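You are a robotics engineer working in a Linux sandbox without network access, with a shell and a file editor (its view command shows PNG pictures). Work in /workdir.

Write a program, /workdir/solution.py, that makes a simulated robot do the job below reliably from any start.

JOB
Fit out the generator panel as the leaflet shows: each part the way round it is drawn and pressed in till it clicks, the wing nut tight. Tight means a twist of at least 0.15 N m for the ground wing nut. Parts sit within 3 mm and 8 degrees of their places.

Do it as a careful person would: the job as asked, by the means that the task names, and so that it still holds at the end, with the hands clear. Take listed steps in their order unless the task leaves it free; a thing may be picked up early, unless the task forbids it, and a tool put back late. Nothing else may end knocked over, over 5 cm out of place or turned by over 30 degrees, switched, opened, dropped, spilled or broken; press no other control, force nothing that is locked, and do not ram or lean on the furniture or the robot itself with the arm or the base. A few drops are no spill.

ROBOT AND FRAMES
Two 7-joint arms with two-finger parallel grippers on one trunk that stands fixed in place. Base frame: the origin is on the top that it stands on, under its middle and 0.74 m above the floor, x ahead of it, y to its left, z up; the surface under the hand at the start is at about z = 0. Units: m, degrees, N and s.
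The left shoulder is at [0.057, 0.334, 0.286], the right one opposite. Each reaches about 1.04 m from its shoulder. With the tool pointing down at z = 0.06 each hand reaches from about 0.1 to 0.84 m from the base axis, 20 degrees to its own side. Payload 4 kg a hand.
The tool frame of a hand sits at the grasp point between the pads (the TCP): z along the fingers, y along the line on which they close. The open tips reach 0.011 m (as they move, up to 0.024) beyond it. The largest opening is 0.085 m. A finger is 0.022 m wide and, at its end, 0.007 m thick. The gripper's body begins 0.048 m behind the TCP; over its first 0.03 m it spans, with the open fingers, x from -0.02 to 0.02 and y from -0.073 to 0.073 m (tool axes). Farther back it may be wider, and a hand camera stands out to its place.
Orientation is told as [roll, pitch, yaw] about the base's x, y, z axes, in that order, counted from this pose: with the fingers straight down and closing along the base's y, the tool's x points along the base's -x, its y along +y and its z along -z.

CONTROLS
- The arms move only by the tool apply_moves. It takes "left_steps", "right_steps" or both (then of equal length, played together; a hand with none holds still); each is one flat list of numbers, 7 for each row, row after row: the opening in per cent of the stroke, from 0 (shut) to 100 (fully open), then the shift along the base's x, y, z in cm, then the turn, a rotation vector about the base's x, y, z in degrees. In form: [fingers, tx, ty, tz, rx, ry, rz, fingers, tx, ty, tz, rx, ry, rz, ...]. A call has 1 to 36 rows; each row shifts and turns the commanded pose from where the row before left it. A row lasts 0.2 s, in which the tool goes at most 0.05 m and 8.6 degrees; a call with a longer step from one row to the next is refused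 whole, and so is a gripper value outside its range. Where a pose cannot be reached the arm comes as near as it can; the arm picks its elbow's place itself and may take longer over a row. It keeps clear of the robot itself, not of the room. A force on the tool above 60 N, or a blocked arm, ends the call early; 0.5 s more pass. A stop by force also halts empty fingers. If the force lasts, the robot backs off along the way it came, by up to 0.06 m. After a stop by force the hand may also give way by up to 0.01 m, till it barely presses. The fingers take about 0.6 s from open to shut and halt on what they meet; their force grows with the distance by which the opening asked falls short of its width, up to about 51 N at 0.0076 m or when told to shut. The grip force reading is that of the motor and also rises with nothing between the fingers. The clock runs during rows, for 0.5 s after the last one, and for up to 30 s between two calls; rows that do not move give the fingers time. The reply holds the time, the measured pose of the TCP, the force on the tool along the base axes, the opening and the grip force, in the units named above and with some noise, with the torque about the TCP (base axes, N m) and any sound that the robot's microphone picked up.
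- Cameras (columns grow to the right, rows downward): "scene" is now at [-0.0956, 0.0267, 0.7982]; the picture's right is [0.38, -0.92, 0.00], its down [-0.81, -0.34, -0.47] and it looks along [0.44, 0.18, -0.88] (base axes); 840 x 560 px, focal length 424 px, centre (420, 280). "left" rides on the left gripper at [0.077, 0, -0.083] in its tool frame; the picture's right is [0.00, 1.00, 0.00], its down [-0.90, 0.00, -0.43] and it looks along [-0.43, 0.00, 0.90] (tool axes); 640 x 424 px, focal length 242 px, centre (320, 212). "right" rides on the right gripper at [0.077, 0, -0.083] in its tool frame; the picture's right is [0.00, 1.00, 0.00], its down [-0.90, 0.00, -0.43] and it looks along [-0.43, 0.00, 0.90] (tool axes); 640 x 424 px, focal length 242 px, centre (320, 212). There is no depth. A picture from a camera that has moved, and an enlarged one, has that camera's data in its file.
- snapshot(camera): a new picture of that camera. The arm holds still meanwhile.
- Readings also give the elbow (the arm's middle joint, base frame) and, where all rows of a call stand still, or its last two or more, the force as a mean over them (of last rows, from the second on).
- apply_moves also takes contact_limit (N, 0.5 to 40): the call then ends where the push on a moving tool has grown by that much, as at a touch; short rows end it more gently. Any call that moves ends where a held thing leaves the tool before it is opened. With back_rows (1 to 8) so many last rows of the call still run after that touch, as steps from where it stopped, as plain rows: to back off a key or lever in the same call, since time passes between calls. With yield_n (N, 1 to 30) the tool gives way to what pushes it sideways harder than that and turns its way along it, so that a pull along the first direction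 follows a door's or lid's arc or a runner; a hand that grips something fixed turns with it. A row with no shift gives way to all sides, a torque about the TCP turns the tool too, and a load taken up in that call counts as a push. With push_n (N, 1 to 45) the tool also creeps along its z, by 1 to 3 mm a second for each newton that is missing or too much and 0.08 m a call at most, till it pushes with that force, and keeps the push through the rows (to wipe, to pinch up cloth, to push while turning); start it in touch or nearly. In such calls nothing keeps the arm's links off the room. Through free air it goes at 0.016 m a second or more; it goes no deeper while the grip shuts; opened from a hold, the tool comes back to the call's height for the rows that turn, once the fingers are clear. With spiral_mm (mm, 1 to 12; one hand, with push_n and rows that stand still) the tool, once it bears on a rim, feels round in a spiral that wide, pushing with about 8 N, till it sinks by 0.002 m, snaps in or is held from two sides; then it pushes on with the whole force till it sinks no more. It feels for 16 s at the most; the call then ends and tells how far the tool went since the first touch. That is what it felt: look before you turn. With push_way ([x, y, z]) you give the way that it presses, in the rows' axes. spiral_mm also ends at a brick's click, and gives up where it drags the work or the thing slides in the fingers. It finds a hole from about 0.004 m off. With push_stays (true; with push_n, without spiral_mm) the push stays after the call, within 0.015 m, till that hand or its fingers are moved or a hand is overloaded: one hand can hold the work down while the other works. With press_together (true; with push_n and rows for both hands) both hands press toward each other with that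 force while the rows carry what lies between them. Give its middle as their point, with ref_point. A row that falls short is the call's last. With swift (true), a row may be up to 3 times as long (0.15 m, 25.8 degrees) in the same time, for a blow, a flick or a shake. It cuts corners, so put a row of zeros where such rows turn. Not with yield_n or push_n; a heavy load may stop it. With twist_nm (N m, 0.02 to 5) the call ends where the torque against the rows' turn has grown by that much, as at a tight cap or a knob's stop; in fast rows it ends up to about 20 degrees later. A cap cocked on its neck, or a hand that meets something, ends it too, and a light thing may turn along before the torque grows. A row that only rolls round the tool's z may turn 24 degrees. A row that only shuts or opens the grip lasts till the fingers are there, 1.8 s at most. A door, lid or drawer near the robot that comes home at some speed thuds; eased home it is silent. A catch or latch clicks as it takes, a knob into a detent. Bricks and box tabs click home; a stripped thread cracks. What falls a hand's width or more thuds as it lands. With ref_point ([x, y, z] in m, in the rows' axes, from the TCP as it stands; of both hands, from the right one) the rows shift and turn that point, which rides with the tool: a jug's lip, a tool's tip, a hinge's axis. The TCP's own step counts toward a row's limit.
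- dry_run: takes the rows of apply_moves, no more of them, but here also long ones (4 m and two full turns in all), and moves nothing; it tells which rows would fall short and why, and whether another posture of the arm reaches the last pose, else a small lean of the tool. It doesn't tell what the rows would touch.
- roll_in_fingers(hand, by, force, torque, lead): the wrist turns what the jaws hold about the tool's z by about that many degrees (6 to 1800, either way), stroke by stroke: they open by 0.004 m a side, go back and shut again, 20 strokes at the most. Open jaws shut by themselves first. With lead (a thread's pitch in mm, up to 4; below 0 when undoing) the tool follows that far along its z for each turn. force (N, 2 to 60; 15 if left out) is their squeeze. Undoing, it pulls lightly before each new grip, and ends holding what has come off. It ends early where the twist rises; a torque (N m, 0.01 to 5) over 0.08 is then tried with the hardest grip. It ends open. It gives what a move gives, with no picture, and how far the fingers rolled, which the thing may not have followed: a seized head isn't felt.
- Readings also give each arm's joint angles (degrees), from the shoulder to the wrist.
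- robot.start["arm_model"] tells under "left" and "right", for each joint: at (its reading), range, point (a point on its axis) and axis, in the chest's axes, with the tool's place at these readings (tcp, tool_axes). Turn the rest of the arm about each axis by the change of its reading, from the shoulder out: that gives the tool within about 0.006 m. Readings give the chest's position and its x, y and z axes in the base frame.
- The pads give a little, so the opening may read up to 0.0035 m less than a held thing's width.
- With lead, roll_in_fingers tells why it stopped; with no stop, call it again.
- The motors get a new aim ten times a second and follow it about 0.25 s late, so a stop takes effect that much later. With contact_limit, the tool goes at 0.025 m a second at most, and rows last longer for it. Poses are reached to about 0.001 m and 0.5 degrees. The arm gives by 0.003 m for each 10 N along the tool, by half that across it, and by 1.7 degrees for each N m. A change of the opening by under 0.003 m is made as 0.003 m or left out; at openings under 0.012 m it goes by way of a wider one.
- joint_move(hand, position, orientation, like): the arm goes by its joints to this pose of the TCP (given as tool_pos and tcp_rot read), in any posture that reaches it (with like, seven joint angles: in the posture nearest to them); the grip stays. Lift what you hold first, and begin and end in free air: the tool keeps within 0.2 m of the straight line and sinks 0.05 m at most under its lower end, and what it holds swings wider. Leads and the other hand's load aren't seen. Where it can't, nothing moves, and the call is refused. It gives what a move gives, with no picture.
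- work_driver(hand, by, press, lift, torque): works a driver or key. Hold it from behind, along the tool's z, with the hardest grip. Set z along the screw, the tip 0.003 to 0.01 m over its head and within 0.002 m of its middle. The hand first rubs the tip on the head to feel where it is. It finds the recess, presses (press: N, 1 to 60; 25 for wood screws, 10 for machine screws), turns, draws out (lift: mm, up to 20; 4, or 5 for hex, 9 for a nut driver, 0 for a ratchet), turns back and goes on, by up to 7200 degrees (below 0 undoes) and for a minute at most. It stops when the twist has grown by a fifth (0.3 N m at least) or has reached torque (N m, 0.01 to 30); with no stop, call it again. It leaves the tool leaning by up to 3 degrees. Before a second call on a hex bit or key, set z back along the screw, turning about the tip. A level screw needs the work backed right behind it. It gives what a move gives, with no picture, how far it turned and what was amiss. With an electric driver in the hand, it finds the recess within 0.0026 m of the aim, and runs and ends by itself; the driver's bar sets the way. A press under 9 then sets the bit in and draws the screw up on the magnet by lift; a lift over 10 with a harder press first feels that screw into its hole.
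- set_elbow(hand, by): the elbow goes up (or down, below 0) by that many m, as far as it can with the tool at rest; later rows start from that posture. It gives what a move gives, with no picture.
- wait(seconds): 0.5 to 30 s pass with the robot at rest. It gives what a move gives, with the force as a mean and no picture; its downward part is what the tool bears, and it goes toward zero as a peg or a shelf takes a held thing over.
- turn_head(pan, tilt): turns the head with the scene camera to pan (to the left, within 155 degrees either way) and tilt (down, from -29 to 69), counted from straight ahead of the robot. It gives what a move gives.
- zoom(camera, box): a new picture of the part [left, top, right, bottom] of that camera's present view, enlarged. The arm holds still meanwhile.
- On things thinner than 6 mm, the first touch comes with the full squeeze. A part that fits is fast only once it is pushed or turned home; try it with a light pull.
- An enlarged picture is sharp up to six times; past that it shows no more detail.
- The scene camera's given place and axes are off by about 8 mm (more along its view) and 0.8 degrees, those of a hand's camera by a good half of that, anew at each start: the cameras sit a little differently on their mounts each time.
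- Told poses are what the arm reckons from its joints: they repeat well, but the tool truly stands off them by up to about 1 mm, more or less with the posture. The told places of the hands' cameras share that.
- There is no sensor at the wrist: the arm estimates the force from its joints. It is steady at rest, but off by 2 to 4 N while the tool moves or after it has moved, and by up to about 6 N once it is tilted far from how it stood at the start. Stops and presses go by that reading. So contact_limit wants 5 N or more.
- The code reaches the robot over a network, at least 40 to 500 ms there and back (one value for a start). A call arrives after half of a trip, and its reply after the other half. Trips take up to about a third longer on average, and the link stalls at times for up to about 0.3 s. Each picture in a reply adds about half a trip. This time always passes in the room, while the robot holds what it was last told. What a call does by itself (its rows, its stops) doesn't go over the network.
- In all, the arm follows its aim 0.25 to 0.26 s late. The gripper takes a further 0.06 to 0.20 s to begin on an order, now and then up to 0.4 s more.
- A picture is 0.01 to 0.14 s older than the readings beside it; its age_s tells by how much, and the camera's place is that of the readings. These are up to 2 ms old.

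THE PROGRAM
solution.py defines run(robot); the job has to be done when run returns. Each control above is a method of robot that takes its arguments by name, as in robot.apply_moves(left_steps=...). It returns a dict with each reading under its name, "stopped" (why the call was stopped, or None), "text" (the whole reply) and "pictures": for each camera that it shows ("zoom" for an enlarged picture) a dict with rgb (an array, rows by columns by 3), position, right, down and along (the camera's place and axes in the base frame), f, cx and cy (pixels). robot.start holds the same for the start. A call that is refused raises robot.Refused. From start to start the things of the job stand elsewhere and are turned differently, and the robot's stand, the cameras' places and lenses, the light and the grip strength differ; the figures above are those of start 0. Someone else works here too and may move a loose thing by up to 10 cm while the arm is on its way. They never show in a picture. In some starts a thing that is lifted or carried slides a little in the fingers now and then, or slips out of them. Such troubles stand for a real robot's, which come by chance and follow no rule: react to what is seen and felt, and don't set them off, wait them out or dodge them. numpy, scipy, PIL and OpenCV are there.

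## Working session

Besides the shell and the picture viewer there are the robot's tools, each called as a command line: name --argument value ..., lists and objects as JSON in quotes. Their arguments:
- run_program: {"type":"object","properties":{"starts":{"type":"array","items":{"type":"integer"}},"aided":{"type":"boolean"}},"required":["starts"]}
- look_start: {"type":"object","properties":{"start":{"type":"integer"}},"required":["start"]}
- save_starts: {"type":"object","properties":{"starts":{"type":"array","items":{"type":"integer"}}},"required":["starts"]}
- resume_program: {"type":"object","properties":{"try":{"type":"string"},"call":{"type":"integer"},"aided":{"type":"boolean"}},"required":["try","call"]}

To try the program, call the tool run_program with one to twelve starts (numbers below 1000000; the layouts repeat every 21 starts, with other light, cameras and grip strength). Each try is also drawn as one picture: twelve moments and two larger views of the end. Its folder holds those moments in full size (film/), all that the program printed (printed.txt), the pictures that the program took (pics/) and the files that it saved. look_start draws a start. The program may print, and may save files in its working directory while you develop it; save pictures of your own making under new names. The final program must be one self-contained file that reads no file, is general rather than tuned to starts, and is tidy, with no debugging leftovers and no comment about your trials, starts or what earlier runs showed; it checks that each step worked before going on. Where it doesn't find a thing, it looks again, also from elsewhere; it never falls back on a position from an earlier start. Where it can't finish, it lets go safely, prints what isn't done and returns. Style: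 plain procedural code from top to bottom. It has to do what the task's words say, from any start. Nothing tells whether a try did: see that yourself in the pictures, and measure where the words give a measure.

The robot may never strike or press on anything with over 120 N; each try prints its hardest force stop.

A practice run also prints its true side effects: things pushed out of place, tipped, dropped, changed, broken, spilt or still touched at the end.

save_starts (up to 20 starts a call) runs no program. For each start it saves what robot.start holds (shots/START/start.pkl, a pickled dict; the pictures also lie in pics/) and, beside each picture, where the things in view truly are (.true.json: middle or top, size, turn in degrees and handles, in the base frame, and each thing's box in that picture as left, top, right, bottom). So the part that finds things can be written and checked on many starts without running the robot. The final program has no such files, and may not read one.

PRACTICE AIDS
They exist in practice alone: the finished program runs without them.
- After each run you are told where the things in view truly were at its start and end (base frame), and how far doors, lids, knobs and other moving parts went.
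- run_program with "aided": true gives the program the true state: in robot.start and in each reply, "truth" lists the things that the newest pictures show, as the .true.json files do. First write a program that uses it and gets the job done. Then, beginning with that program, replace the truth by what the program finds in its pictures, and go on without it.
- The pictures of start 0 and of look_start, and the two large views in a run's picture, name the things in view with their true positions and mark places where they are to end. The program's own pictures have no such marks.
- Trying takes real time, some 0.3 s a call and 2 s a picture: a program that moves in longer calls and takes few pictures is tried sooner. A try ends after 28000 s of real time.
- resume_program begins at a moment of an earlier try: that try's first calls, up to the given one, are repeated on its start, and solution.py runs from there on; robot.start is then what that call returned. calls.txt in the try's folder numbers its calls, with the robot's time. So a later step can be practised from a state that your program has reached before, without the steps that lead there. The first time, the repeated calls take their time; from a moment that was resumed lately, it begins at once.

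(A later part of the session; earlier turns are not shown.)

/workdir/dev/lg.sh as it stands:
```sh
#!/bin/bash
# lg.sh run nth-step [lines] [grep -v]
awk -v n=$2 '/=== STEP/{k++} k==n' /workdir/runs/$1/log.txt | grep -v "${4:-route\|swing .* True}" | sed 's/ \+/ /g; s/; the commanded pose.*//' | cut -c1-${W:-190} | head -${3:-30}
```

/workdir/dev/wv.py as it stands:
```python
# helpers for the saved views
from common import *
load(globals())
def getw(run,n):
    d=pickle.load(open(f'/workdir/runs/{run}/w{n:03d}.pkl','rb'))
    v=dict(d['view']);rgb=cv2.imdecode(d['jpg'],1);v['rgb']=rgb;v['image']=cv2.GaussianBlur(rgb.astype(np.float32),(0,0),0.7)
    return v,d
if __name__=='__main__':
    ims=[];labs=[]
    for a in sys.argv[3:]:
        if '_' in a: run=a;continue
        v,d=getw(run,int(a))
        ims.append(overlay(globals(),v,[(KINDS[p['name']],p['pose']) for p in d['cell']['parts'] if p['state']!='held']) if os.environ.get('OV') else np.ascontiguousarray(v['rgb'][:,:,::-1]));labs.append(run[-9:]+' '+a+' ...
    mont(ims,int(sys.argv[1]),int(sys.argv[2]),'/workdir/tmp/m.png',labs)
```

run_program --starts '[21,22,23,24,25,26,27,28,29,30,31,32]' --aided true

```text
start 21: the program ran to its end; ended at 890 s after 488 calls; force stops 0; side effects: none; picture: runs/023_start21/film.png
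truly, at the start (base frame, m): ground collar middle [0.396, 0.312, 0.005], turned 140.0 degrees; square outlet middle [0.451, 0.397, 0.017], turned 151.0 degrees; square outlet middle [0.22, 0.541, 0.017], turned -132.0 degrees; reset breaker middle [0.32, -0.023, 0.011], turned -141.0 degrees; reset breaker middle [0.099, 0.079, 0.011], turned -85.0 degrees; round outlet middle [0.484, -0.103, 0.019], turned -1.0 degrees; accessory port middle [0.367, -0.235, 0.017], turned 137.0 degrees; engine switch middle [0.476, 0.718, 0.014], turned -45.0 degrees; volt meter middle [0.216, 0.73, 0.018], turned 48.0 degrees; hour meter middle [0.323, 0.628, 0.016], turned -46.0 degrees; green pilot light middle [0.368, 0.572, 0.013], turned -13.0 degrees; orange pilot light middle [0.08, 0.408, 0.013], turned -46.0 degrees; dust cap middle [0.165, -0.091, 0.009], turned 171.0 degrees; ground wing nut middle [0.426, 0.119, 0.009], turned 21.0 degrees; generator panel leaflet middle [0.632, 0.175, 0.133], turned -88.0 degrees
truly, at the end (base frame, m): ground collar middle [0.331, 0.096, 0.05], turned 107.0 degrees; square outlet middle [0.259, 0.405, 0.037], turned -90.0 degrees; square outlet middle [0.259, 0.34, 0.037], turned -90.0 degrees; reset breaker middle [0.259, 0.285, 0.042], turned -90.0 degrees; reset breaker middle [0.259, 0.161, 0.042], turned -90.0 degrees; round outlet middle [0.259, 0.223, 0.035], turned 30.0 degrees; accessory port middle [0.259, 0.102, 0.037], turned -164.0 degrees; engine switch middle [0.331, 0.41, 0.042], turned -90.0 degrees; volt meter middle [0.331, 0.345, 0.036], turned -90.0 degrees; hour meter middle [0.331, 0.27, 0.038], turned -90.0 degrees; green pilot light middle [0.331, 0.208, 0.042], turned -72.0 degrees; orange pilot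 light middle [0.331, 0.161, 0.042], turned -135.0 degrees; dust cap middle [0.259, 0.102, 0.054], turned 139.0 degrees; ground wing nut middle [0.331, 0.095, 0.063], turned 103.0 degrees
All parts are fitted.

start 22: the program ran to its end; ended at 1023 s after 516 calls; force stops 0; side effects: none; picture: runs/023_start22/film.png
truly, at the start (base frame, m): ground collar middle [0.707, -0.121, 0.005], turned -4.0 degrees; square outlet middle [0.246, 0.101, 0.017], turned -41.0 degrees; square outlet middle [0.269, -0.173, 0.017], turned -119.0 degrees; reset breaker middle [0.533, -0.171, 0.011], turned -116.0 degrees; reset breaker middle [0.717, -0.251, 0.011], turned 129.0 degrees; round outlet middle [0.837, 0.112, 0.019], turned 118.0 degrees; accessory port middle [0.928, 0.002, 0.017], turned 6.0 degrees; engine switch middle [0.427, 0.15, 0.014], turned -64.0 degrees; volt meter middle [0.05, -0.142, 0.018], turned 58.0 degrees; hour meter middle [0.192, -0.032, 0.016], turned 79.0 degrees; green pilot light middle [0.236, 0.181, 0.013], turned -20.0 degrees; orange pilot light middle [0.357, 0.106, 0.013], turned 132.0 degrees; dust cap middle [0.698, 0.145, 0.009], turned 173.0 degrees; ground wing nut middle [0.599, 0.123, 0.009], turned 107.0 degrees; generator panel leaflet middle [0.537, 0.301, 0.133], turned 0.0 degrees
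truly, at the end (base frame, m): ground collar middle [0.654, 0.031, 0.05], turned -34.0 degrees; square outlet middle [0.345, -0.041, 0.037], turned 0.0 degrees; square outlet middle [0.41, -0.041, 0.037], turned 0.0 degrees; reset breaker middle [0.465, -0.041, 0.042], turned -180.0 degrees; reset breaker middle [0.589, -0.041, 0.042], turned -180.0 degrees; round outlet middle [0.527, -0.041, 0.035], turned 121.0 degrees; accessory port middle [0.648, -0.041, 0.037], turned 40.0 degrees; engine switch middle [0.34, 0.031, 0.042], turned 0.0 degrees; volt meter middle [0.405, 0.031, 0.036], turned 0.0 degrees; hour meter middle [0.48, 0.031, 0.038], turned 0.0 degrees; green pilot light middle [0.542, 0.031, 0.042], turned 11.0 degrees; orange pilot light middle [0.589, 0.031, 0.042], turned 71.0 degrees; dust cap middle [0.648, -0.041, 0.054], turned 143.0 degrees; ground wing nut middle [0.655, 0.031, 0.063], turned -175.0 degrees; generator panel leaflet middle [0.537, 0.301, 0.133], turned 0.0 degrees
All parts are fitted.

start 23: the program ran to its end; ended at 1141 s after 578 calls; force stops 0; side effects: none; picture: runs/023_start23/film.png
truly, at the start (base frame, m): ground collar middle [0.745, 0.16, 0.005], turned 92.0 degrees; square outlet middle [0.539, -0.21, 0.017], turned 73.0 degrees; square outlet middle [0.322, -0.11, 0.017], turned -88.0 degrees; reset breaker middle [0.829, 0.041, 0.011], turned -164.0 degrees; reset breaker middle [0.843, -0.044, 0.011], turned 120.0 degrees; round outlet middle [0.724, -0.201, 0.019], turned -86.0 degrees; accessory port middle [0.628, -0.159, 0.017], turned 68.0 degrees; engine switch middle [0.19, -0.063, 0.014], turned 135.0 degrees; volt meter middle [0.542, 0.131, 0.018], turned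 154.0 degrees; hour meter middle [0.169, 0.141, 0.016], turned 35.0 degrees; green pilot light middle [0.257, -0.248, 0.013], turned -81.0 degrees; orange pilot light middle [0.261, -0.149, 0.013], turned 96.0 degrees; dust cap middle [0.669, 0.11, 0.009], turned -24.0 degrees; ground wing nut middle [0.892, 0.145, 0.009], turned -8.0 degrees; generator panel leaflet middle [0.559, 0.294, 0.133], turned 0.0 degrees
truly, at the end (base frame, m): ground collar middle [0.654, 0.031, 0.05], turned 61.0 degrees; square outlet middle [0.41, -0.041, 0.037], turned 0.0 degrees; square outlet middle [0.345, -0.041, 0.037], turned 0.0 degrees; reset breaker middle [0.465, -0.041, 0.042], turned 0.0 degrees; reset breaker middle [0.589, -0.041, 0.042], turned 180.0 degrees; round outlet middle [0.527, -0.041, 0.035], turned -119.0 degrees; accessory port middle [0.648, -0.041, 0.037], turned 74.0 degrees; engine switch middle [0.34, 0.031, 0.042], turned 0.0 degrees; volt meter middle [0.405, 0.031, 0.036], turned 0.0 degrees; hour meter middle [0.48, 0.031, 0.038], turned 0.0 degrees; green pilot light middle [0.542, 0.031, 0.042], turned -52.0 degrees; orange pilot light middle [0.589, 0.031, 0.042], turned 155.0 degrees; dust cap middle [0.648, -0.041, 0.054], turned -23.0 degrees; ground wing nut middle [0.655, 0.031, 0.063], turned 12.0 degrees; generator panel leaflet middle [0.559, 0.294, 0.133], turned 0.0 degrees
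All parts are fitted.

start 24: the program ran to its end; ended at 1819 s after 890 calls; force stops 0; side effects: none; picture: runs/023_start24/film.png
truly, at the start (base frame, m): ground collar middle [0.241, -0.192, 0.005], turned -59.0 degrees; square outlet middle [0.517, 0.469, 0.017], turned -117.0 degrees; square outlet middle [0.364, 0.475, 0.017], turned -167.0 degrees; reset breaker middle [0.392, -0.152, 0.011], turned -145.0 degrees; reset breaker middle [0.392, -0.27, 0.011], turned -92.0 degrees; round outlet middle [0.156, 0.193, 0.019], turned 168.0 degrees; accessory port middle [0.248, -0.252, 0.017], turned -82.0 degrees; volt meter middle [0.384, 0.589, 0.018], turned -9.0 degrees; hour meter middle [0.445, 0.27, 0.016], turned -175.0 degrees; green pilot light middle [0.136, 0.276, 0.013], turned -98.0 degrees; dust cap middle [0.202, -0.107, 0.009], turned 106.0 degrees; ground wing nut middle [0.428, -0.011, 0.009], turned -67.0 degrees; generator panel leaflet middle [0.607, 0.076, 0.133], turned -95.0 degrees
truly, at the end (base frame, m): ground collar middle [0.331, -0.004, 0.05], turned -28.0 degrees; square outlet middle [0.259, 0.305, 0.037], turned -90.0 degrees; square outlet middle [0.259, 0.24, 0.037], turned -90.0 degrees; reset breaker middle [0.392, -0.152, 0.011], turned -145.0 degrees; reset breaker middle [0.403, -0.19, 0.011], turned -99.0 degrees; round outlet middle [0.156, 0.193, 0.019], turned 168.0 degrees; accessory port middle [0.248, -0.252, 0.017], turned -82.0 degrees; engine switch middle [0.331, 0.31, 0.042], turned -90.0 degrees; volt meter middle [0.331, 0.245, 0.036], turned -90.0 degrees; hour meter middle [0.331, 0.17, 0.038], turned -90.0 degrees; green pilot light middle [0.331, 0.108, 0.042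], turned -39.0 degrees; orange pilot light middle [0.331, 0.061, 0.042], turned 50.0 degrees; dust cap middle [0.202, -0.107, 0.009], turned 106.0 degrees; ground wing nut middle [0.331, -0.005, 0.063], turned -12.0 degrees
Not done: reset breaker, reset breaker, round outlet, accessory port, dust cap

start 25: the program ran to its end; ended at 1001 s after 505 calls; force stops 0; side effects: none; picture: runs/023_start25/film.png
truly, at the start (base frame, m): ground collar middle [0.621, 0.182, 0.005], turned 98.0 degrees; square outlet middle [0.418, -0.161, 0.017], turned -73.0 degrees; square outlet middle [0.202, 0.256, 0.017], turned 93.0 degrees; reset breaker middle [0.83, 0.04, 0.011], turned 69.0 degrees; reset breaker middle [0.751, 0.133, 0.011], turned -137.0 degrees; round outlet middle [0.516, -0.185, 0.019], turned 100.0 degrees; accessory port middle [0.704, -0.159, 0.017], turned 170.0 degrees; engine switch middle [0.19, -0.075, 0.014], turned -80.0 degrees; volt meter middle [0.064, 0.104, 0.018], turned -137.0 degrees; hour meter middle [0.302, -0.148, 0.016], turned -62.0 degrees; green pilot light middle [0.198, 0.129, 0.013], turned -14.0 degrees; orange pilot light middle [0.277, 0.15, 0.013], turned 96.0 degrees; dust cap middle [0.617, 0.128, 0.009], turned -126.0 degrees; ground wing nut middle [0.763, -0.034, 0.009], turned 48.0 degrees; generator panel leaflet middle [0.535, 0.318, 0.133], turned -3.0 degrees
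truly, at the end (base frame, m): ground collar middle [0.655, 0.031, 0.05], turned 98.0 degrees; square outlet middle [0.345, -0.041, 0.037], turned 0.0 degrees; square outlet middle [0.41, -0.041, 0.037], turned 0.0 degrees; reset breaker middle [0.465, -0.041, 0.042], turned 0.0 degrees; reset breaker middle [0.589, -0.041, 0.042], turned 180.0 degrees; round outlet middle [0.527, -0.041, 0.035], turned 1.0 degrees; accessory port middle [0.648, -0.041, 0.037], turned -164.0 degrees; engine switch middle [0.34, 0.031, 0.042], turned 0.0 degrees; volt meter middle [0.405, 0.031, 0.036], turned 0.0 degrees; hour meter middle [0.48, 0.031, 0.038], turned 0.0 degrees; green pilot light middle [0.542, 0.031, 0.042], turned -11.0 degrees; orange pilot light middle [0.589, 0.031, 0.042], turned 65.0 degrees; dust cap middle [0.648, -0.041, 0.054], turned -167.0 degrees; ground wing nut middle [0.655, 0.031, 0.063], turned 81.0 degrees; generator panel leaflet middle [0.535, 0.318, 0.133], turned -3.0 degrees
All parts are fitted.

start 26: the program ran to its end; ended at 1186 s after 588 calls; force stops 0; side effects: none; picture: runs/023_start26/film.png
truly, at the start (base frame, m): ground collar middle [0.031, 0.115, 0.005], turned -35.0 degrees; square outlet middle [0.573, 0.265, 0.017], turned 176.0 degrees; square outlet middle [0.711, 0.348, 0.017], turned -138.0 degrees; reset breaker middle [0.299, -0.019, 0.011], turned -127.0 degrees; reset breaker middle [0.142, 0.173, 0.011], turned 100.0 degrees; round outlet middle [0.326, -0.161, 0.019], turned 134.0 degrees; accessory port middle [0.198, -0.035, 0.017], turned -99.0 degrees; engine switch middle [0.564, 0.39, 0.014], turned 45.0 degrees; volt meter middle [0.238, 0.513, 0.018], turned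 65.0 degrees; hour meter middle [0.18, 0.392, 0.016], turned -144.0 degrees; green pilot light middle [0.667, 0.531, 0.013], turned 158.0 degrees; orange pilot light middle [0.468, 0.463, 0.013], turned 12.0 degrees; dust cap middle [0.066, 0.072, 0.009], turned 50.0 degrees; ground wing nut middle [0.102, -0.046, 0.009], turned -12.0 degrees; generator panel leaflet middle [0.598, 0.048, 0.133], turned -143.0 degrees
truly, at the end (base frame, m): ground collar middle [0.266, 0.081, 0.05], turned -73.0 degrees; square outlet middle [0.388, 0.305, 0.037], turned -135.0 degrees; square outlet middle [0.434, 0.351, 0.037], turned -135.0 degrees; reset breaker middle [0.349, 0.266, 0.042], turned 45.0 degrees; reset breaker middle [0.262, 0.178, 0.042], turned -135.0 degrees; round outlet middle [0.305, 0.222, 0.035], turned -135.0 degrees; accessory port middle [0.22, 0.137, 0.037], turned -87.0 degrees; engine switch middle [0.489, 0.303, 0.042], turned -135.0 degrees; volt meter middle [0.443, 0.257, 0.036], turned -135.0 degrees; hour meter middle [0.39, 0.204, 0.038], turned -135.0 degrees; green pilot light middle [0.346, 0.161, 0.042], turned 113.0 degrees; orange pilot light middle [0.313, 0.127, 0.042], turned -33.0 degrees; dust cap middle [0.22, 0.137, 0.054], turned 26.0 degrees; ground wing nut middle [0.266, 0.081, 0.063], turned 123.0 degrees
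All parts are fitted.

start 27: the program ran to its end; ended at 1020 s after 497 calls; force stops 0; side effects: none; picture: runs/023_start27/film.png
truly, at the start (base frame, m): ground collar middle [0.335, -0.078, 0.005], turned 42.0 degrees; square outlet middle [0.543, 0.253, 0.017], turned -76.0 degrees; square outlet middle [0.253, 0.414, 0.017], turned -121.0 degrees; reset breaker middle [0.33, -0.147, 0.011], turned -163.0 degrees; reset breaker middle [0.066, -0.062, 0.011], turned -23.0 degrees; round outlet middle [0.312, -0.226, 0.019], turned 54.0 degrees; accessory port middle [0.08, 0.213, 0.017], turned -81.0 degrees; engine switch middle [0.205, 0.355, 0.014], turned 172.0 degrees; volt meter middle [0.52, 0.433, 0.018], turned 100.0 degrees; hour meter middle [0.401, 0.059, 0.016], turned 58.0 degrees; green pilot light middle [0.415, 0.127, 0.013], turned 64.0 degrees; orange pilot light middle [0.51, 0.148, 0.013], turned 87.0 degrees; dust cap middle [0.292, -0.01, 0.009], turned 9.0 degrees; ground wing nut middle [-0.037, -0.124, 0.009], turned -62.0 degrees; generator panel leaflet middle [0.593, -0.011, 0.133], turned -131.0 degrees
truly, at the end (base frame, m): ground collar middle [0.196, 0.01, 0.05], turned 57.0 degrees; square outlet middle [0.363, 0.28, 0.037], turned -135.0 degrees; square outlet middle [0.317, 0.234, 0.037], turned -135.0 degrees; reset breaker middle [0.279, 0.195, 0.042], turned 45.0 degrees; reset breaker middle [0.191, 0.108, 0.042], turned 46.0 degrees; round outlet middle [0.235, 0.151, 0.035], turned 105.0 degrees; accessory port middle [0.149, 0.066, 0.037], turned -2.0 degrees; engine switch middle [0.418, 0.233, 0.042], turned -135.0 degrees; volt meter middle [0.372, 0.187, 0.036], turned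 -135.0 degrees; hour meter middle [0.319, 0.134, 0.038], turned -135.0 degrees; green pilot light middle [0.275, 0.09, 0.042], turned 19.0 degrees; orange pilot light middle [0.242, 0.057, 0.042], turned 72.0 degrees; dust cap middle [0.149, 0.066, 0.054], turned 85.0 degrees; ground wing nut middle [0.195, 0.01, 0.063], turned -32.0 degrees
All parts are fitted.

start 28: the program ran to its end; ended at 862 s after 455 calls; force stops 0; side effects: none; picture: runs/023_start28/film.png
truly, at the start (base frame, m): ground collar middle [0.345, -0.304, 0.005], turned 89.0 degrees; square outlet middle [0.476, 0.642, 0.017], turned 48.0 degrees; square outlet middle [0.434, 0.448, 0.017], turned -38.0 degrees; reset breaker middle [0.118, -0.03, 0.011], turned -48.0 degrees; reset breaker middle [0.392, -0.076, 0.011], turned 147.0 degrees; round outlet middle [0.216, -0.088, 0.019], turned -10.0 degrees; accessory port middle [0.252, -0.163, 0.017], turned 88.0 degrees; volt meter middle [0.383, 0.525, 0.018], turned -51.0 degrees; hour meter middle [0.446, 0.274, 0.016], turned -123.0 degrees; green pilot light middle [0.174, 0.259, 0.013], turned 135.0 degrees; orange pilot light middle [0.416, 0.374, 0.013], turned 59.0 degrees; dust cap middle [0.113, 0.145, 0.009], turned 129.0 degrees; ground wing nut middle [0.323, -0.166, 0.009], turned -113.0 degrees; generator panel leaflet middle [0.622, 0.295, 0.133], turned -93.0 degrees
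truly, at the end (base frame, m): ground collar middle [0.331, 0.046, 0.05], turned 149.0 degrees; square outlet middle [0.259, 0.29, 0.037], turned -90.0 degrees; square outlet middle [0.259, 0.355, 0.037], turned -90.0 degrees; reset breaker middle [0.259, 0.111, 0.042], turned -90.0 degrees; reset breaker middle [0.259, 0.235, 0.042], turned -90.0 degrees; round outlet middle [0.259, 0.173, 0.035], turned 29.0 degrees; accessory port middle [0.259, 0.052, 0.037], turned 117.0 degrees; engine switch middle [0.331, 0.36, 0.042], turned -90.0 degrees; volt meter middle [0.331, 0.295, 0.036], turned -90.0 degrees; hour meter middle [0.331, 0.22, 0.038], turned -90.0 degrees; green pilot light middle [0.331, 0.158, 0.042], turned -165.0 degrees; orange pilot light middle [0.331, 0.111, 0.042], turned -1.0 degrees; dust cap middle [0.259, 0.052, 0.054], turned 100.0 degrees; ground wing nut middle [0.331, 0.045, 0.063], turned -81.0 degrees
All parts are fitted.

start 29: the program ran to its end; ended at 1047 s after 501 calls; force stops 0; side effects: none; picture: runs/023_start29/film.png
truly, at the start (base frame, m): ground collar middle [0.415, -0.053, 0.005], turned 110.0 degrees; square outlet middle [0.119, 0.251, 0.017], turned 17.0 degrees; square outlet middle [0.444, 0.205, 0.017], turned 65.0 degrees; reset breaker middle [0.12, 0.088, 0.011], turned 170.0 degrees; reset breaker middle [0.02, 0.145, 0.011], turned 56.0 degrees; round outlet middle [0.539, -0.161, 0.019], turned -9.0 degrees; accessory port middle [0.24, -0.3, 0.017], turned -22.0 degrees; engine switch middle [0.251, 0.472, 0.014], turned -116.0 degrees; volt meter middle [0.435, 0.625, 0.018], turned 113.0 degrees; hour meter middle [0.305, 0.615, 0.016], turned -66.0 degrees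; orange pilot light middle [0.195, 0.442, 0.013], turned -109.0 degrees; dust cap middle [0.456, -0.093, 0.009], turned 2.0 degrees; ground wing nut middle [0.429, 0.135, 0.009], turned -169.0 degrees; generator panel leaflet middle [0.608, 0.247, 0.133], turned -97.0 degrees
truly, at the end (base frame, m): ground collar middle [0.332, 0.045, 0.05], turned 110.0 degrees; square outlet middle [0.259, 0.29, 0.037], turned -90.0 degrees; square outlet middle [0.259, 0.355, 0.037], turned -90.0 degrees; reset breaker middle [0.259, 0.235, 0.042], turned 90.0 degrees; reset breaker middle [0.259, 0.111, 0.042], turned -90.0 degrees; round outlet middle [0.259, 0.173, 0.035], turned 30.0 degrees; accessory port middle [0.259, 0.052, 0.037], turned -16.0 degrees; engine switch middle [0.331, 0.36, 0.042], turned -89.0 degrees; volt meter middle [0.331, 0.295, 0.036], turned -90.0 degrees; hour meter middle [0.331, 0.22, 0.038], turned -90.0 degrees; green pilot light middle [0.331, 0.158, 0.042], turned -32.0 degrees; orange pilot light middle [0.331, 0.111, 0.042], turned 161.0 degrees; dust cap middle [0.259, 0.052, 0.054], turned -27.0 degrees; ground wing nut middle [0.331, 0.045, 0.063], turned -81.0 degrees
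All parts are fitted.

start 30: the program ran to its end; ended at 1134 s after 492 calls; force stops 0; side effects: none; picture: runs/023_start30/film.png
truly, at the start (base frame, m): ground collar middle [0.373, 0.17, 0.005], turned -23.0 degrees; square outlet middle [0.858, 0.088, 0.017], turned 76.0 degrees; square outlet middle [0.697, -0.061, 0.017], turned 118.0 degrees; reset breaker middle [0.179, 0.13, 0.011], turned -6.0 degrees; reset breaker middle [-0.049, 0.09, 0.011], turned -23.0 degrees; round outlet middle [0.227, -0.217, 0.019], turned 23.0 degrees; accessory port middle [0.438, 0.216, 0.017], turned 72.0 degrees; engine switch middle [0.765, 0.008, 0.014], turned 151.0 degrees; volt meter middle [0.924, -0.025, 0.018], turned 150.0 degrees; hour meter middle [0.737, 0.177, 0.016], turned -37.0 degrees; green pilot light middle [0.75, -0.182, 0.013], turned -47.0 degrees; orange pilot light middle [0.801, -0.089, 0.013], turned -9.0 degrees; dust cap middle [0.059, -0.127, 0.009], turned 57.0 degrees; ground wing nut middle [0.099, 0.048, 0.009], turned -86.0 degrees; generator panel leaflet middle [0.494, -0.287, 0.133], turned 179.0 degrees
truly, at the end (base frame, m): ground collar middle [0.245, -0.032, 0.05], turned -24.0 degrees; square outlet middle [0.49, 0.041, 0.037], turned 180.0 degrees; square outlet middle [0.555, 0.041, 0.037], turned 180.0 degrees; reset breaker middle [0.311, 0.041, 0.042], turned 0.0 degrees; reset breaker middle [0.435, 0.041, 0.042], turned -1.0 degrees; round outlet middle [0.373, 0.041, 0.035], turned -179.0 degrees; accessory port middle [0.252, 0.041, 0.037], turned 44.0 degrees; engine switch middle [0.56, -0.031, 0.042], turned -180.0 degrees; volt meter middle [0.495, -0.031, 0.036], turned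 180.0 degrees; hour meter middle [0.42, -0.031, 0.038], turned 180.0 degrees; green pilot light middle [0.358, -0.031, 0.042], turned 73.0 degrees; orange pilot light middle [0.311, -0.031, 0.042], turned 141.0 degrees; dust cap middle [0.252, 0.041, 0.054], turned 87.0 degrees; ground wing nut middle [0.245, -0.031, 0.063], turned -78.0 degrees; generator panel leaflet middle [0.494, -0.287, 0.133], turned 179.0 degrees
All parts are fitted.

start 31: the program ran to its end; ended at 913 s after 476 calls; force stops 0; side effects: none; picture: runs/023_start31/film.png
truly, at the start (base frame, m): ground collar middle [0.101, 0.152, 0.005], turned -31.0 degrees; square outlet middle [0.425, 0.216, 0.017], turned 100.0 degrees; square outlet middle [0.205, 0.517, 0.017], turned -122.0 degrees; reset breaker middle [0.162, 0.247, 0.011], turned -5.0 degrees; reset breaker middle [0.499, 0.122, 0.011], turned -91.0 degrees; round outlet middle [0.125, -0.193, 0.019], turned -145.0 degrees; accessory port middle [0.497, 0.216, 0.017], turned -55.0 degrees; engine switch middle [0.496, 0.428, 0.014], turned -11.0 degrees; volt meter middle [0.281, 0.542, 0.018], turned 65.0 degrees; hour meter middle [0.162, 0.328, 0.016], turned 56.0 degrees; green pilot light middle [0.426, 0.449, 0.013], turned 166.0 degrees; orange pilot light middle [0.328, 0.635, 0.013], turned 90.0 degrees; dust cap middle [0.184, -0.027, 0.009], turned -133.0 degrees; ground wing nut middle [0.336, 0.02, 0.009], turned -85.0 degrees; generator panel leaflet middle [0.641, 0.269, 0.133], turned -91.0 degrees; spray can middle [0.67, 0.885, 0.1], turned -102.0 degrees
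truly, at the end (base frame, m): ground collar middle [0.331, 0.096, 0.05], turned -62.0 degrees; square outlet middle [0.259, 0.405, 0.037], turned -90.0 degrees; square outlet middle [0.259, 0.34, 0.037], turned -90.0 degrees; reset breaker middle [0.259, 0.161, 0.042], turned 90.0 degrees; reset breaker middle [0.259, 0.285, 0.042], turned -90.0 degrees; round outlet middle [0.259, 0.223, 0.035], turned 150.0 degrees; accessory port middle [0.259, 0.102, 0.037], turned -81.0 degrees; engine switch middle [0.331, 0.41, 0.042], turned -90.0 degrees; volt meter middle [0.331, 0.345, 0.036], turned -90.0 degrees; hour meter middle [0.331, 0.27, 0.038], turned -90.0 degrees; green pilot light middle [0.331, 0.208, 0.042], turned 107.0 degrees; orange pilot light middle [0.331, 0.161, 0.042], turned -1.0 degrees; dust cap middle [0.259, 0.102, 0.054], turned -104.0 degrees; ground wing nut middle [0.331, 0.095, 0.063], turned -76.0 degrees
All parts are fitted.

start 32: the program ran to its end; ended at 466 s after 136 calls; force stops 0; side effects: none; picture: runs/023_start32/film.png
truly, at the start (base frame, m): square outlet middle [0.107, 0.224, 0.017], turned -53.0 degrees; square outlet middle [0.235, 0.45, 0.017], turned -56.0 degrees; reset breaker middle [0.11, 0.078, 0.011], turned -38.0 degrees; reset breaker middle [0.385, 0.092, 0.011], turned -179.0 degrees; round outlet middle [0.156, -0.248, 0.019], turned 146.0 degrees; accessory port middle [0.354, -0.02, 0.017], turned 44.0 degrees; engine switch middle [0.317, 0.53, 0.014], turned -175.0 degrees; hour meter middle [0.513, 0.426, 0.016], turned 96.0 degrees; green pilot light middle [0.242, 0.521, 0.013], turned 61.0 degrees; orange pilot light middle [0.252, 0.579, 0.013], turned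 157.0 degrees; dust cap middle [0.301, -0.098, 0.009], turned -157.0 degrees; ground wing nut middle [0.322, -0.257, 0.009], turned 110.0 degrees; generator panel leaflet middle [0.568, 0.098, 0.133], turned -89.0 degrees
truly, at the end (base frame, m): ground collar middle [0.072, -0.007, 0.005], turned 100.0 degrees; square outlet middle [0.107, 0.224, 0.017], turned -53.0 degrees; square outlet middle [0.235, 0.45, 0.017], turned -56.0 degrees; reset breaker middle [0.11, 0.078, 0.011], turned -38.0 degrees; reset breaker middle [0.385, 0.092, 0.011], turned -179.0 degrees; round outlet middle [0.156, -0.248, 0.019], turned 146.0 degrees; accessory port middle [0.354, -0.02, 0.017], turned 44.0 degrees; engine switch middle [0.317, 0.53, 0.014], turned -175.0 degrees; volt meter middle [0.107, 0.509, 0.018], turned -8.0 degrees; hour meter middle [0.513, 0.426, 0.016], turned 96.0 degrees; green pilot light middle [0.242, 0.521, 0.013], turned 61.0 degrees; orange pilot light middle [0.252, 0.579, 0.013], turned 157.0 degrees; dust cap middle [0.301, -0.098, 0.009], turned -157.0 degrees; ground wing nut middle [0.322, -0.257, 0.009], turned 110.0 degrees
Not done: ground collar, ground wing nut, hour meter, volt meter, engine switch, green pilot light, orange pilot light, square outlet, square outlet, reset breaker, reset breaker, round outlet, accessory port, dust cap
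```

```bash
cd /workdir/dev; python3 t_sum.py 023; grep -v "route\|swing .* True" ../runs/023_start32/log.txt | sed 's/ \+/ /g' | cut -c1-170 | tail -50
```

```text
## 023_start21 ['END real 924'] 
   ok   reset breaker   REF2
   ok   accessory port  tips1
## 023_start22 ['END real 1010'] 
   ok   ground wing nut pickF1 revF1
   ok   square outlet   tips1
   ok   round outlet    left1 tips1
   ok   accessory port  tips1
## 023_start23 ['END real 1097'] 
   ok   ground wing nut pickF6
   ok   reset breaker   tips1
   ok   round outlet    left1 tips1
   ok   accessory port  tips1
## 023_start24 ['END real 1907'] 
   FAIL reset breaker   left1 search27 pickF1 hunt26
## 023_start25 ['END real 1045'] 
   ok   ground wing nut left1 search1 bringF1 swingF1
   ok   volt meter      tips1
   ok   green pilot lig left1 search1 bringF1 swingF1
   ok   accessory port  tips1
## 023_start26 ['END real 1226'] 
   ok   reset breaker   left1 search1 push2 bringF1 swingF1
   ok   round outlet    left1 pickF1 tips1 revF1
   ok   dust cap        search1 sitsF1 hunt1 askew:w121x1
## 023_start27 ['END real 1041'] 
   ok   reset breaker   push1
   ok   accessory port  tips1
## 023_start28 ['END real 870'] 
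   ok   reset breaker   tips1
   ok   accessory port  tips1
## 023_start29 ['END real 1014'] 
   ok   green pilot lig pickF1 revF1
   ok   accessory port  tips1
## 023_start30 ['END real 1060'] 
   ok   accessory port  tips1
## 023_start31 ['END real 909'] 
   ok   hour meter      REF1
   ok   engine switch   pickF1 REF2 revF1
   ok   accessory port  tips1
## 023_start32 ['END real 656'] 
   FAIL ground collar   search4 noplan3 push3 revF2
[ 74.6] recognise w014 [520. 404. 12.] hour meter at [512.2 426.6 15.7] yaw 95.9 lean 0 | true hour meter d [-0.8 0.6 -0.3] yaw 96.0 tilt 0 met 0.92
[ 74.6] recognise w015 [356. -20. 12.] accessory port at [352.5 -19. 16.5] yaw -0.0 lean 0 | true accessory port d [-1.5 1. -0.5] yaw 44.0 tilt 0 met 0.73
[ 74.6] recognise w016 [380. 76. 12.] reset breaker at [383.4 92.3 10.5] yaw 0.6 lean 80 | true reset breaker d [-1.6 0.3 -0.5] yaw -179.0 tilt 79 met 0.84
[ 74.6] recognise w017 [ 300. -100. 12.] dust cap at [299.9 -97.5 9. ] yaw 0.0 lean 0 | true dust cap d [-1.1 0.5 0. ] yaw -157.0 tilt 0 met 0.98
[ 74.6] recognise w018 [ 312. -252. 12.] ground wing nut at [ 320.4 -255.7 8.5] yaw 110.2 lean 0 | true ground wing nut d [-1.6 1.3 -0.5] yaw 110.0 tilt 0 met 0.78
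[ 74.6] recognise w019 [252. 432. 12.] square outlet at [234.5 450.6 16.5] yaw -56.7 lean 0 | true square outlet d [-0.5 0.6 -0.5] yaw -56.0 tilt 0 met 0.83
[ 108.8] recognise w021 [136. 480. 12.] None
[ 120.3] recognise w023 [116. 504. 12.] volt meter at [106.8 509.6 17.3] yaw -7.7 lean 0 | true volt meter d [-0.2 0.6 -0.7] yaw -8.0 tilt 0 met 0.83
[ 120.3] recognise w024 [244. 520. 12.] green pilot light at [242.1 521.4 12.4] yaw 0.0 lean 0 | true green pilot light d [ 0.1 0.4 -0.6] yaw 61.0 tilt 0 met 0.82
[ 120.3] recognise w025 [248. 572. 12.] None
[ 131.0] recognise w027 [252. 580. 12.] orange pilot light at [251.3 579.5 12.7] yaw -0.0 lean 0 | true orange pilot light d [-0.7 0.5 -0.3] yaw 157.0 tilt 0 met 0.85
[ 147.1] recognise w031 [ 80. -12. 12.] ground collar at [78.3 5.1 4.5] yaw 0.0 lean 0 | true ground collar d [-0.7 1.1 -0.5] yaw 97.0 tilt 0 met 0.78
[ 147.1] search True []
[ 147.1] === STEP ('ground collar', (153.8, 36, 3)) call 53
[ 147.1] plan left cost 85.9 direct push [-0.009 -0.034 0. ] pitch 20
[ 166.4] recognise w033 [78. 5. 5.] None
[ 166.4] review None
[ 187.4] recognise w037 [80. -4. 12.] ground collar at [78. 5.4 4.4] yaw 0.0 lean 0 | true ground collar d [-1. 1.4 -0.6] yaw 97.0 tilt 0 met 0.75
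[ 187.4] search True []
[ 187.4] plan right cost 86.0 direct push [-0.009 -0.034 0. ] pitch 20
[ 218.6] recognise w039 [78. 5. 4.] None
[ 218.6] review None
[ 237.5] recognise w043 [80. -4. 12.] ground collar at [78.1 5.2 4.5] yaw 0.0 lean 0 | true ground collar d [-0.9 1.2 -0.5] yaw 97.0 tilt 0 met 0.75
[ 237.5] search True []
[ 237.5] plan left cost 90.1 direct push [-0.009 0.034 0. ] pitch 40
[ 254.3] recognise w045 [78. 5. 4.] ground collar at [77.9 5.7 4.3] yaw 0.0 lean 0 | true ground collar d [-1.1 1.7 -0.7] yaw 97.0 tilt 0 met 0.67
[ 254.3] plan left cost 89.8 direct push [-0.009 0.034 0. ] pitch 40
[ 275.4] push_along ground collar at [68.5 39.9 4.3] yaw 0.0 lean 0 | true ground collar d [-3.5 21.9 -0.7] yaw 104.0 tilt 0
[ 275.4] plan right cost 22.0 direct push [ 0.057 -0.057 0. ] pitch 40
[ 307.0] recognise w047 [69. 40. 4.] ground collar at [70.5 17.3 4.6] yaw -0.0 lean 0 | true ground collar d [-1.5 -0.7 -0.4] yaw 104.0 tilt 0 met 0.68
[ 307.0] plan right cost 21.9 direct push [ 0.021 -0.077 0. ] pitch 40
[ 321.2] recognise w049 [71. 17. 5.] ground collar at [70.4 17.3 4.5] yaw 0.0 lean 0 | true ground collar d [-1.6 -0.7 -0.5] yaw 104.0 tilt 0 met 0.70
[ 321.2] plan right cost 21.7 direct push [ 0.021 -0.077 0. ] pitch 40
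[ 345.1] push_along ground collar at [ 89.8 -61.3 4.5] yaw 0.0 lean 0 | true ground collar d [ 16.8 -43.3 -0.5] yaw 98.0 tilt 0
[ 345.1] plan left cost 6.7 direct True pitch 24
[ 364.7] recognise w051 [ 90. -61. 5.] ground collar at [ 72.8 -16.7 4.8] yaw 0.0 lean 0 | true ground collar d [-0.2 1.3 -0.2] yaw 98.0 tilt 0 met 0.81
[ 364.7] plan left cost 91.6 direct push [0.009 0.034 0. ] pitch 40
[ 381.9] recognise w053 [ 73. -17. 5.] ground collar at [ 73. -17. 4.7] yaw 0.0 lean 0 | true ground collar d [ 0. 1. -0.3] yaw 98.0 tilt 0 met 0.67
[ 381.9] plan left cost 91.1 direct push [0.009 0.034 0. ] pitch 40
[ 403.9] push_along ground collar at [81.9 17.2 4.7] yaw 0.0 lean 0 | true ground collar d [ 9.9 24.2 -0.3] yaw 100.0 tilt 0
[ 403.9] plan left cost 22.8 direct push [-0.009 0.034 0. ] pitch 40
[ 416.7] recognise w055 [82. 17. 5.] ground collar at [72. -5.7 4.8] yaw -0.0 lean 0 | true ground collar d [ 0. 1.3 -0.2] yaw 100.0 tilt 0 met 0.71
[ 416.7] plan None
[ 416.7] recognise w057 [80. -8. 12.] ground collar at [72.1 -5.7 4.8] yaw -0.0 lean 0 | true ground collar d [ 0.1 1.3 -0.2] yaw 100.0 tilt 0 met 0.69
[ 416.7] search True []
[ 416.7] plan None
[ 416.7] recognise w059 [80. -8. 12.] ground collar at [72.1 -5.7 4.8] yaw -0.0 lean 0 | true ground collar d [ 0.1 1.3 -0.2] yaw 100.0 tilt 0 met 0.67
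[ 416.7] search True []
[ 416.7] plan None
[ 416.7] STEP FAILED ground collar
```

```bash
cd /workdir/dev; W=175 ./lg.sh 023_start24 10 60 'route\|swing .* True\|press\|fallen?'
```

```text
[ 647.5] === STEP ('reset breaker', (-35, -36, 0)) call 320
[ 647.5] plan right cost 15.0 direct False pitch 48
[ 662.6] recognise w063 [ 388. -269. 10.] reset breaker at [ 391.4 -272.8 10.5] yaw 87.8 lean 80 | true reset breaker d [-0.6 -2.8 -0.5] yaw -92.0 tilt 79 met 0.77
[ 662.6] plan right cost 14.2 direct False pitch 48
[ 673.1] ! apply_moves stopped in row 4 (right hand): the held thing left the tool
[ 675.3] pick_up False F [0.2 0.7 0.1] gap 0.0 width 34.0
[ 675.3] recognise w065 [ 414. -202. 12.] None
[ 675.3] hunt w066 1
[ 684.3] recognise w068 [ 394. -194. 12.] reset breaker at [ 399.5 -189.5 10.4] yaw -99.1 lean 80 | true reset breaker d [-3.5 0.5 -0.6] yaw -99.0 tilt 79 met 0.85
[ 684.3] search True []
[ 684.3] plan right cost 10.7 direct True pitch 24
[ 700.0] recognise w070 [ 399. -189. 10.] reset breaker at [ 392.3 -152.2 10.6] yaw 35.0 lean 80 | true reset breaker d [ 0.3 -0.2 -0.4] yaw -145.0 tilt 79 met 0.63
[ 700.0] recognise w071 [ 410. -202. 12.] None
[ 700.0] recognise w072 [382. -66. 12.] None
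[ 700.0] recognise w074 [ 410. -202. 12.] None
[ 700.0] recognise w075 [ 226. -118. 12.] dust cap at [ 201.9 -106.8 9. ] yaw 0.0 lean 0 | true dust cap d [-0.1 0.2 0. ] yaw 106.0 tilt 0 met 0.62
[ 700.0] recognise w076 [378. -66. 12.] None
[ 725.4] hunt w079 2
[ 729.2] recognise w081 [ 394. -194. 12.] reset breaker at [ 399.5 -189.5 10.4] yaw -99.1 lean 80 | true reset breaker d [-3.5 0.5 -0.6] yaw -99.0 tilt 79 met 0.85
[ 729.2] search True []
[ 729.2] plan right cost 10.7 direct True pitch 24
[ 744.5] recognise w083 [ 399. -189. 10.] reset breaker at [ 392.3 -152.5 10.6] yaw 35.1 lean 80 | true reset breaker d [ 0.3 -0.5 -0.4] yaw -145.0 tilt 79 met 0.63
[ 744.5] recognise w084 [ 410. -202. 12.] None
[ 744.5] recognise w085 [378. -70. 12.] None
[ 744.5] recognise w087 [ 410. -202. 12.] None
[ 744.5] recognise w088 [378. -70. 12.] None
[ 744.5] recognise w089 [ 226. -122. 12.] dust cap at [ 201.8 -106.9 9. ] yaw 0.0 lean 0 | true dust cap d [-0.2 0.1 0. ] yaw 106.0 tilt 0 met 0.62
[ 768.3] hunt w092 2
[ 772.1] recognise w094 [ 394. -194. 12.] reset breaker at [ 399.5 -189.5 10.4] yaw -99.1 lean 80 | true reset breaker d [-3.5 0.5 -0.6] yaw -99.0 tilt 79 met 0.86
[ 772.1] search True []
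[ 772.1] plan right cost 10.7 direct True pitch 24
[ 787.5] recognise w096 [ 399. -189. 10.] reset breaker at [ 392.3 -152.2 10.5] yaw 35.0 lean 80 | true reset breaker d [ 0.3 -0.2 -0.5] yaw -145.0 tilt 79 met 0.62
[ 787.5] recognise w097 [ 410. -202. 12.] None
[ 787.5] recognise w098 [378. -66. 12.] None
[ 787.5] recognise w100 [ 410. -202. 12.] None
[ 787.5] recognise w101 [382. -66. 12.] None
[ 787.5] recognise w102 [ 226. -122. 12.] dust cap at [ 201.8 -106.7 9. ] yaw 0.0 lean 0 | true dust cap d [-0.2 0.3 -0. ] yaw 106.0 tilt 0 met 0.62
[ 812.1] hunt w105 2
[ 816.0] recognise w107 [ 394. -194. 12.] reset breaker at [ 399.5 -189.5 10.4] yaw -99.1 lean 80 | true reset breaker d [-3.5 0.5 -0.6] yaw -99.0 tilt 79 met 0.86
[ 816.0] search True []
[ 816.0] plan right cost 10.7 direct True pitch 24
[ 831.3] recognise w109 [ 399. -189. 10.] reset breaker at [ 392.4 -152.3 10.6] yaw 35.0 lean 80 | true reset breaker d [ 0.4 -0.3 -0.4] yaw -145.0 tilt 79 met 0.63
[ 831.3] recognise w110 [ 406. -202. 12.] None
[ 831.3] recognise w111 [382. -66. 12.] None
[ 831.3] recognise w113 [ 406. -202. 12.] reset breaker at [ 403.5 -190.3 10.7] yaw -99.3 lean 80 | true reset breaker d [ 0.5 -0.3 -0.3] yaw -99.0 tilt 79 met 0.58
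[ 831.3] search True []
[ 831.3] plan right cost 9.0 direct True pitch 24
[ 839.1] recognise w115 [ 403. -190. 11.] reset breaker at [ 392.4 -152.4 10.6] yaw 35.0 lean 80 | true reset breaker d [ 0.4 -0.4 -0.4] yaw -145.0 tilt 79 met 0.63
[ 839.1] recognise w116 [ 410. -202. 12.] None
[ 839.1] recognise w117 [382. -66. 12.] None
[ 839.1] recognise w119 [ 410. -202. 12.] None
[ 839.1] recognise w120 [382. -66. 12.] None
[ 839.1] recognise w121 [ 226. -122. 12.] dust cap at [ 201.9 -106.8 9. ] yaw 0.0 lean 0 | true dust cap d [-0.1 0.2 0. ] yaw 106.0 tilt 0 met 0.61
[ 864.1] hunt w124 2
[ 867.9] recognise w126 [ 394. -194. 12.] reset breaker at [ 399.5 -189.5 10.4] yaw -99.1 lean 80 | true reset breaker d [-3.5 0.5 -0.6] yaw -99.0 tilt 79 met 0.85
[ 867.9] search True []
[ 867.9] plan right cost 10.7 direct True pitch 24
[ 883.3] recognise w128 [ 399. -189. 10.] reset breaker at [ 392.2 -152.2 10.5] yaw 35.1 lean 80 | true reset breaker d [ 0.2 -0.2 -0.5] yaw -145.0 tilt 79 met 0.62
[ 883.3] recognise w129 [ 410. -202. 12.] None
[ 883.3] recognise w130 [382. -66. 12.] None
```

```bash
cd /workdir/dev; python3 wv.py 3 520 023_start32 29 30 32 44 46 50
```

```text
(no output)
```

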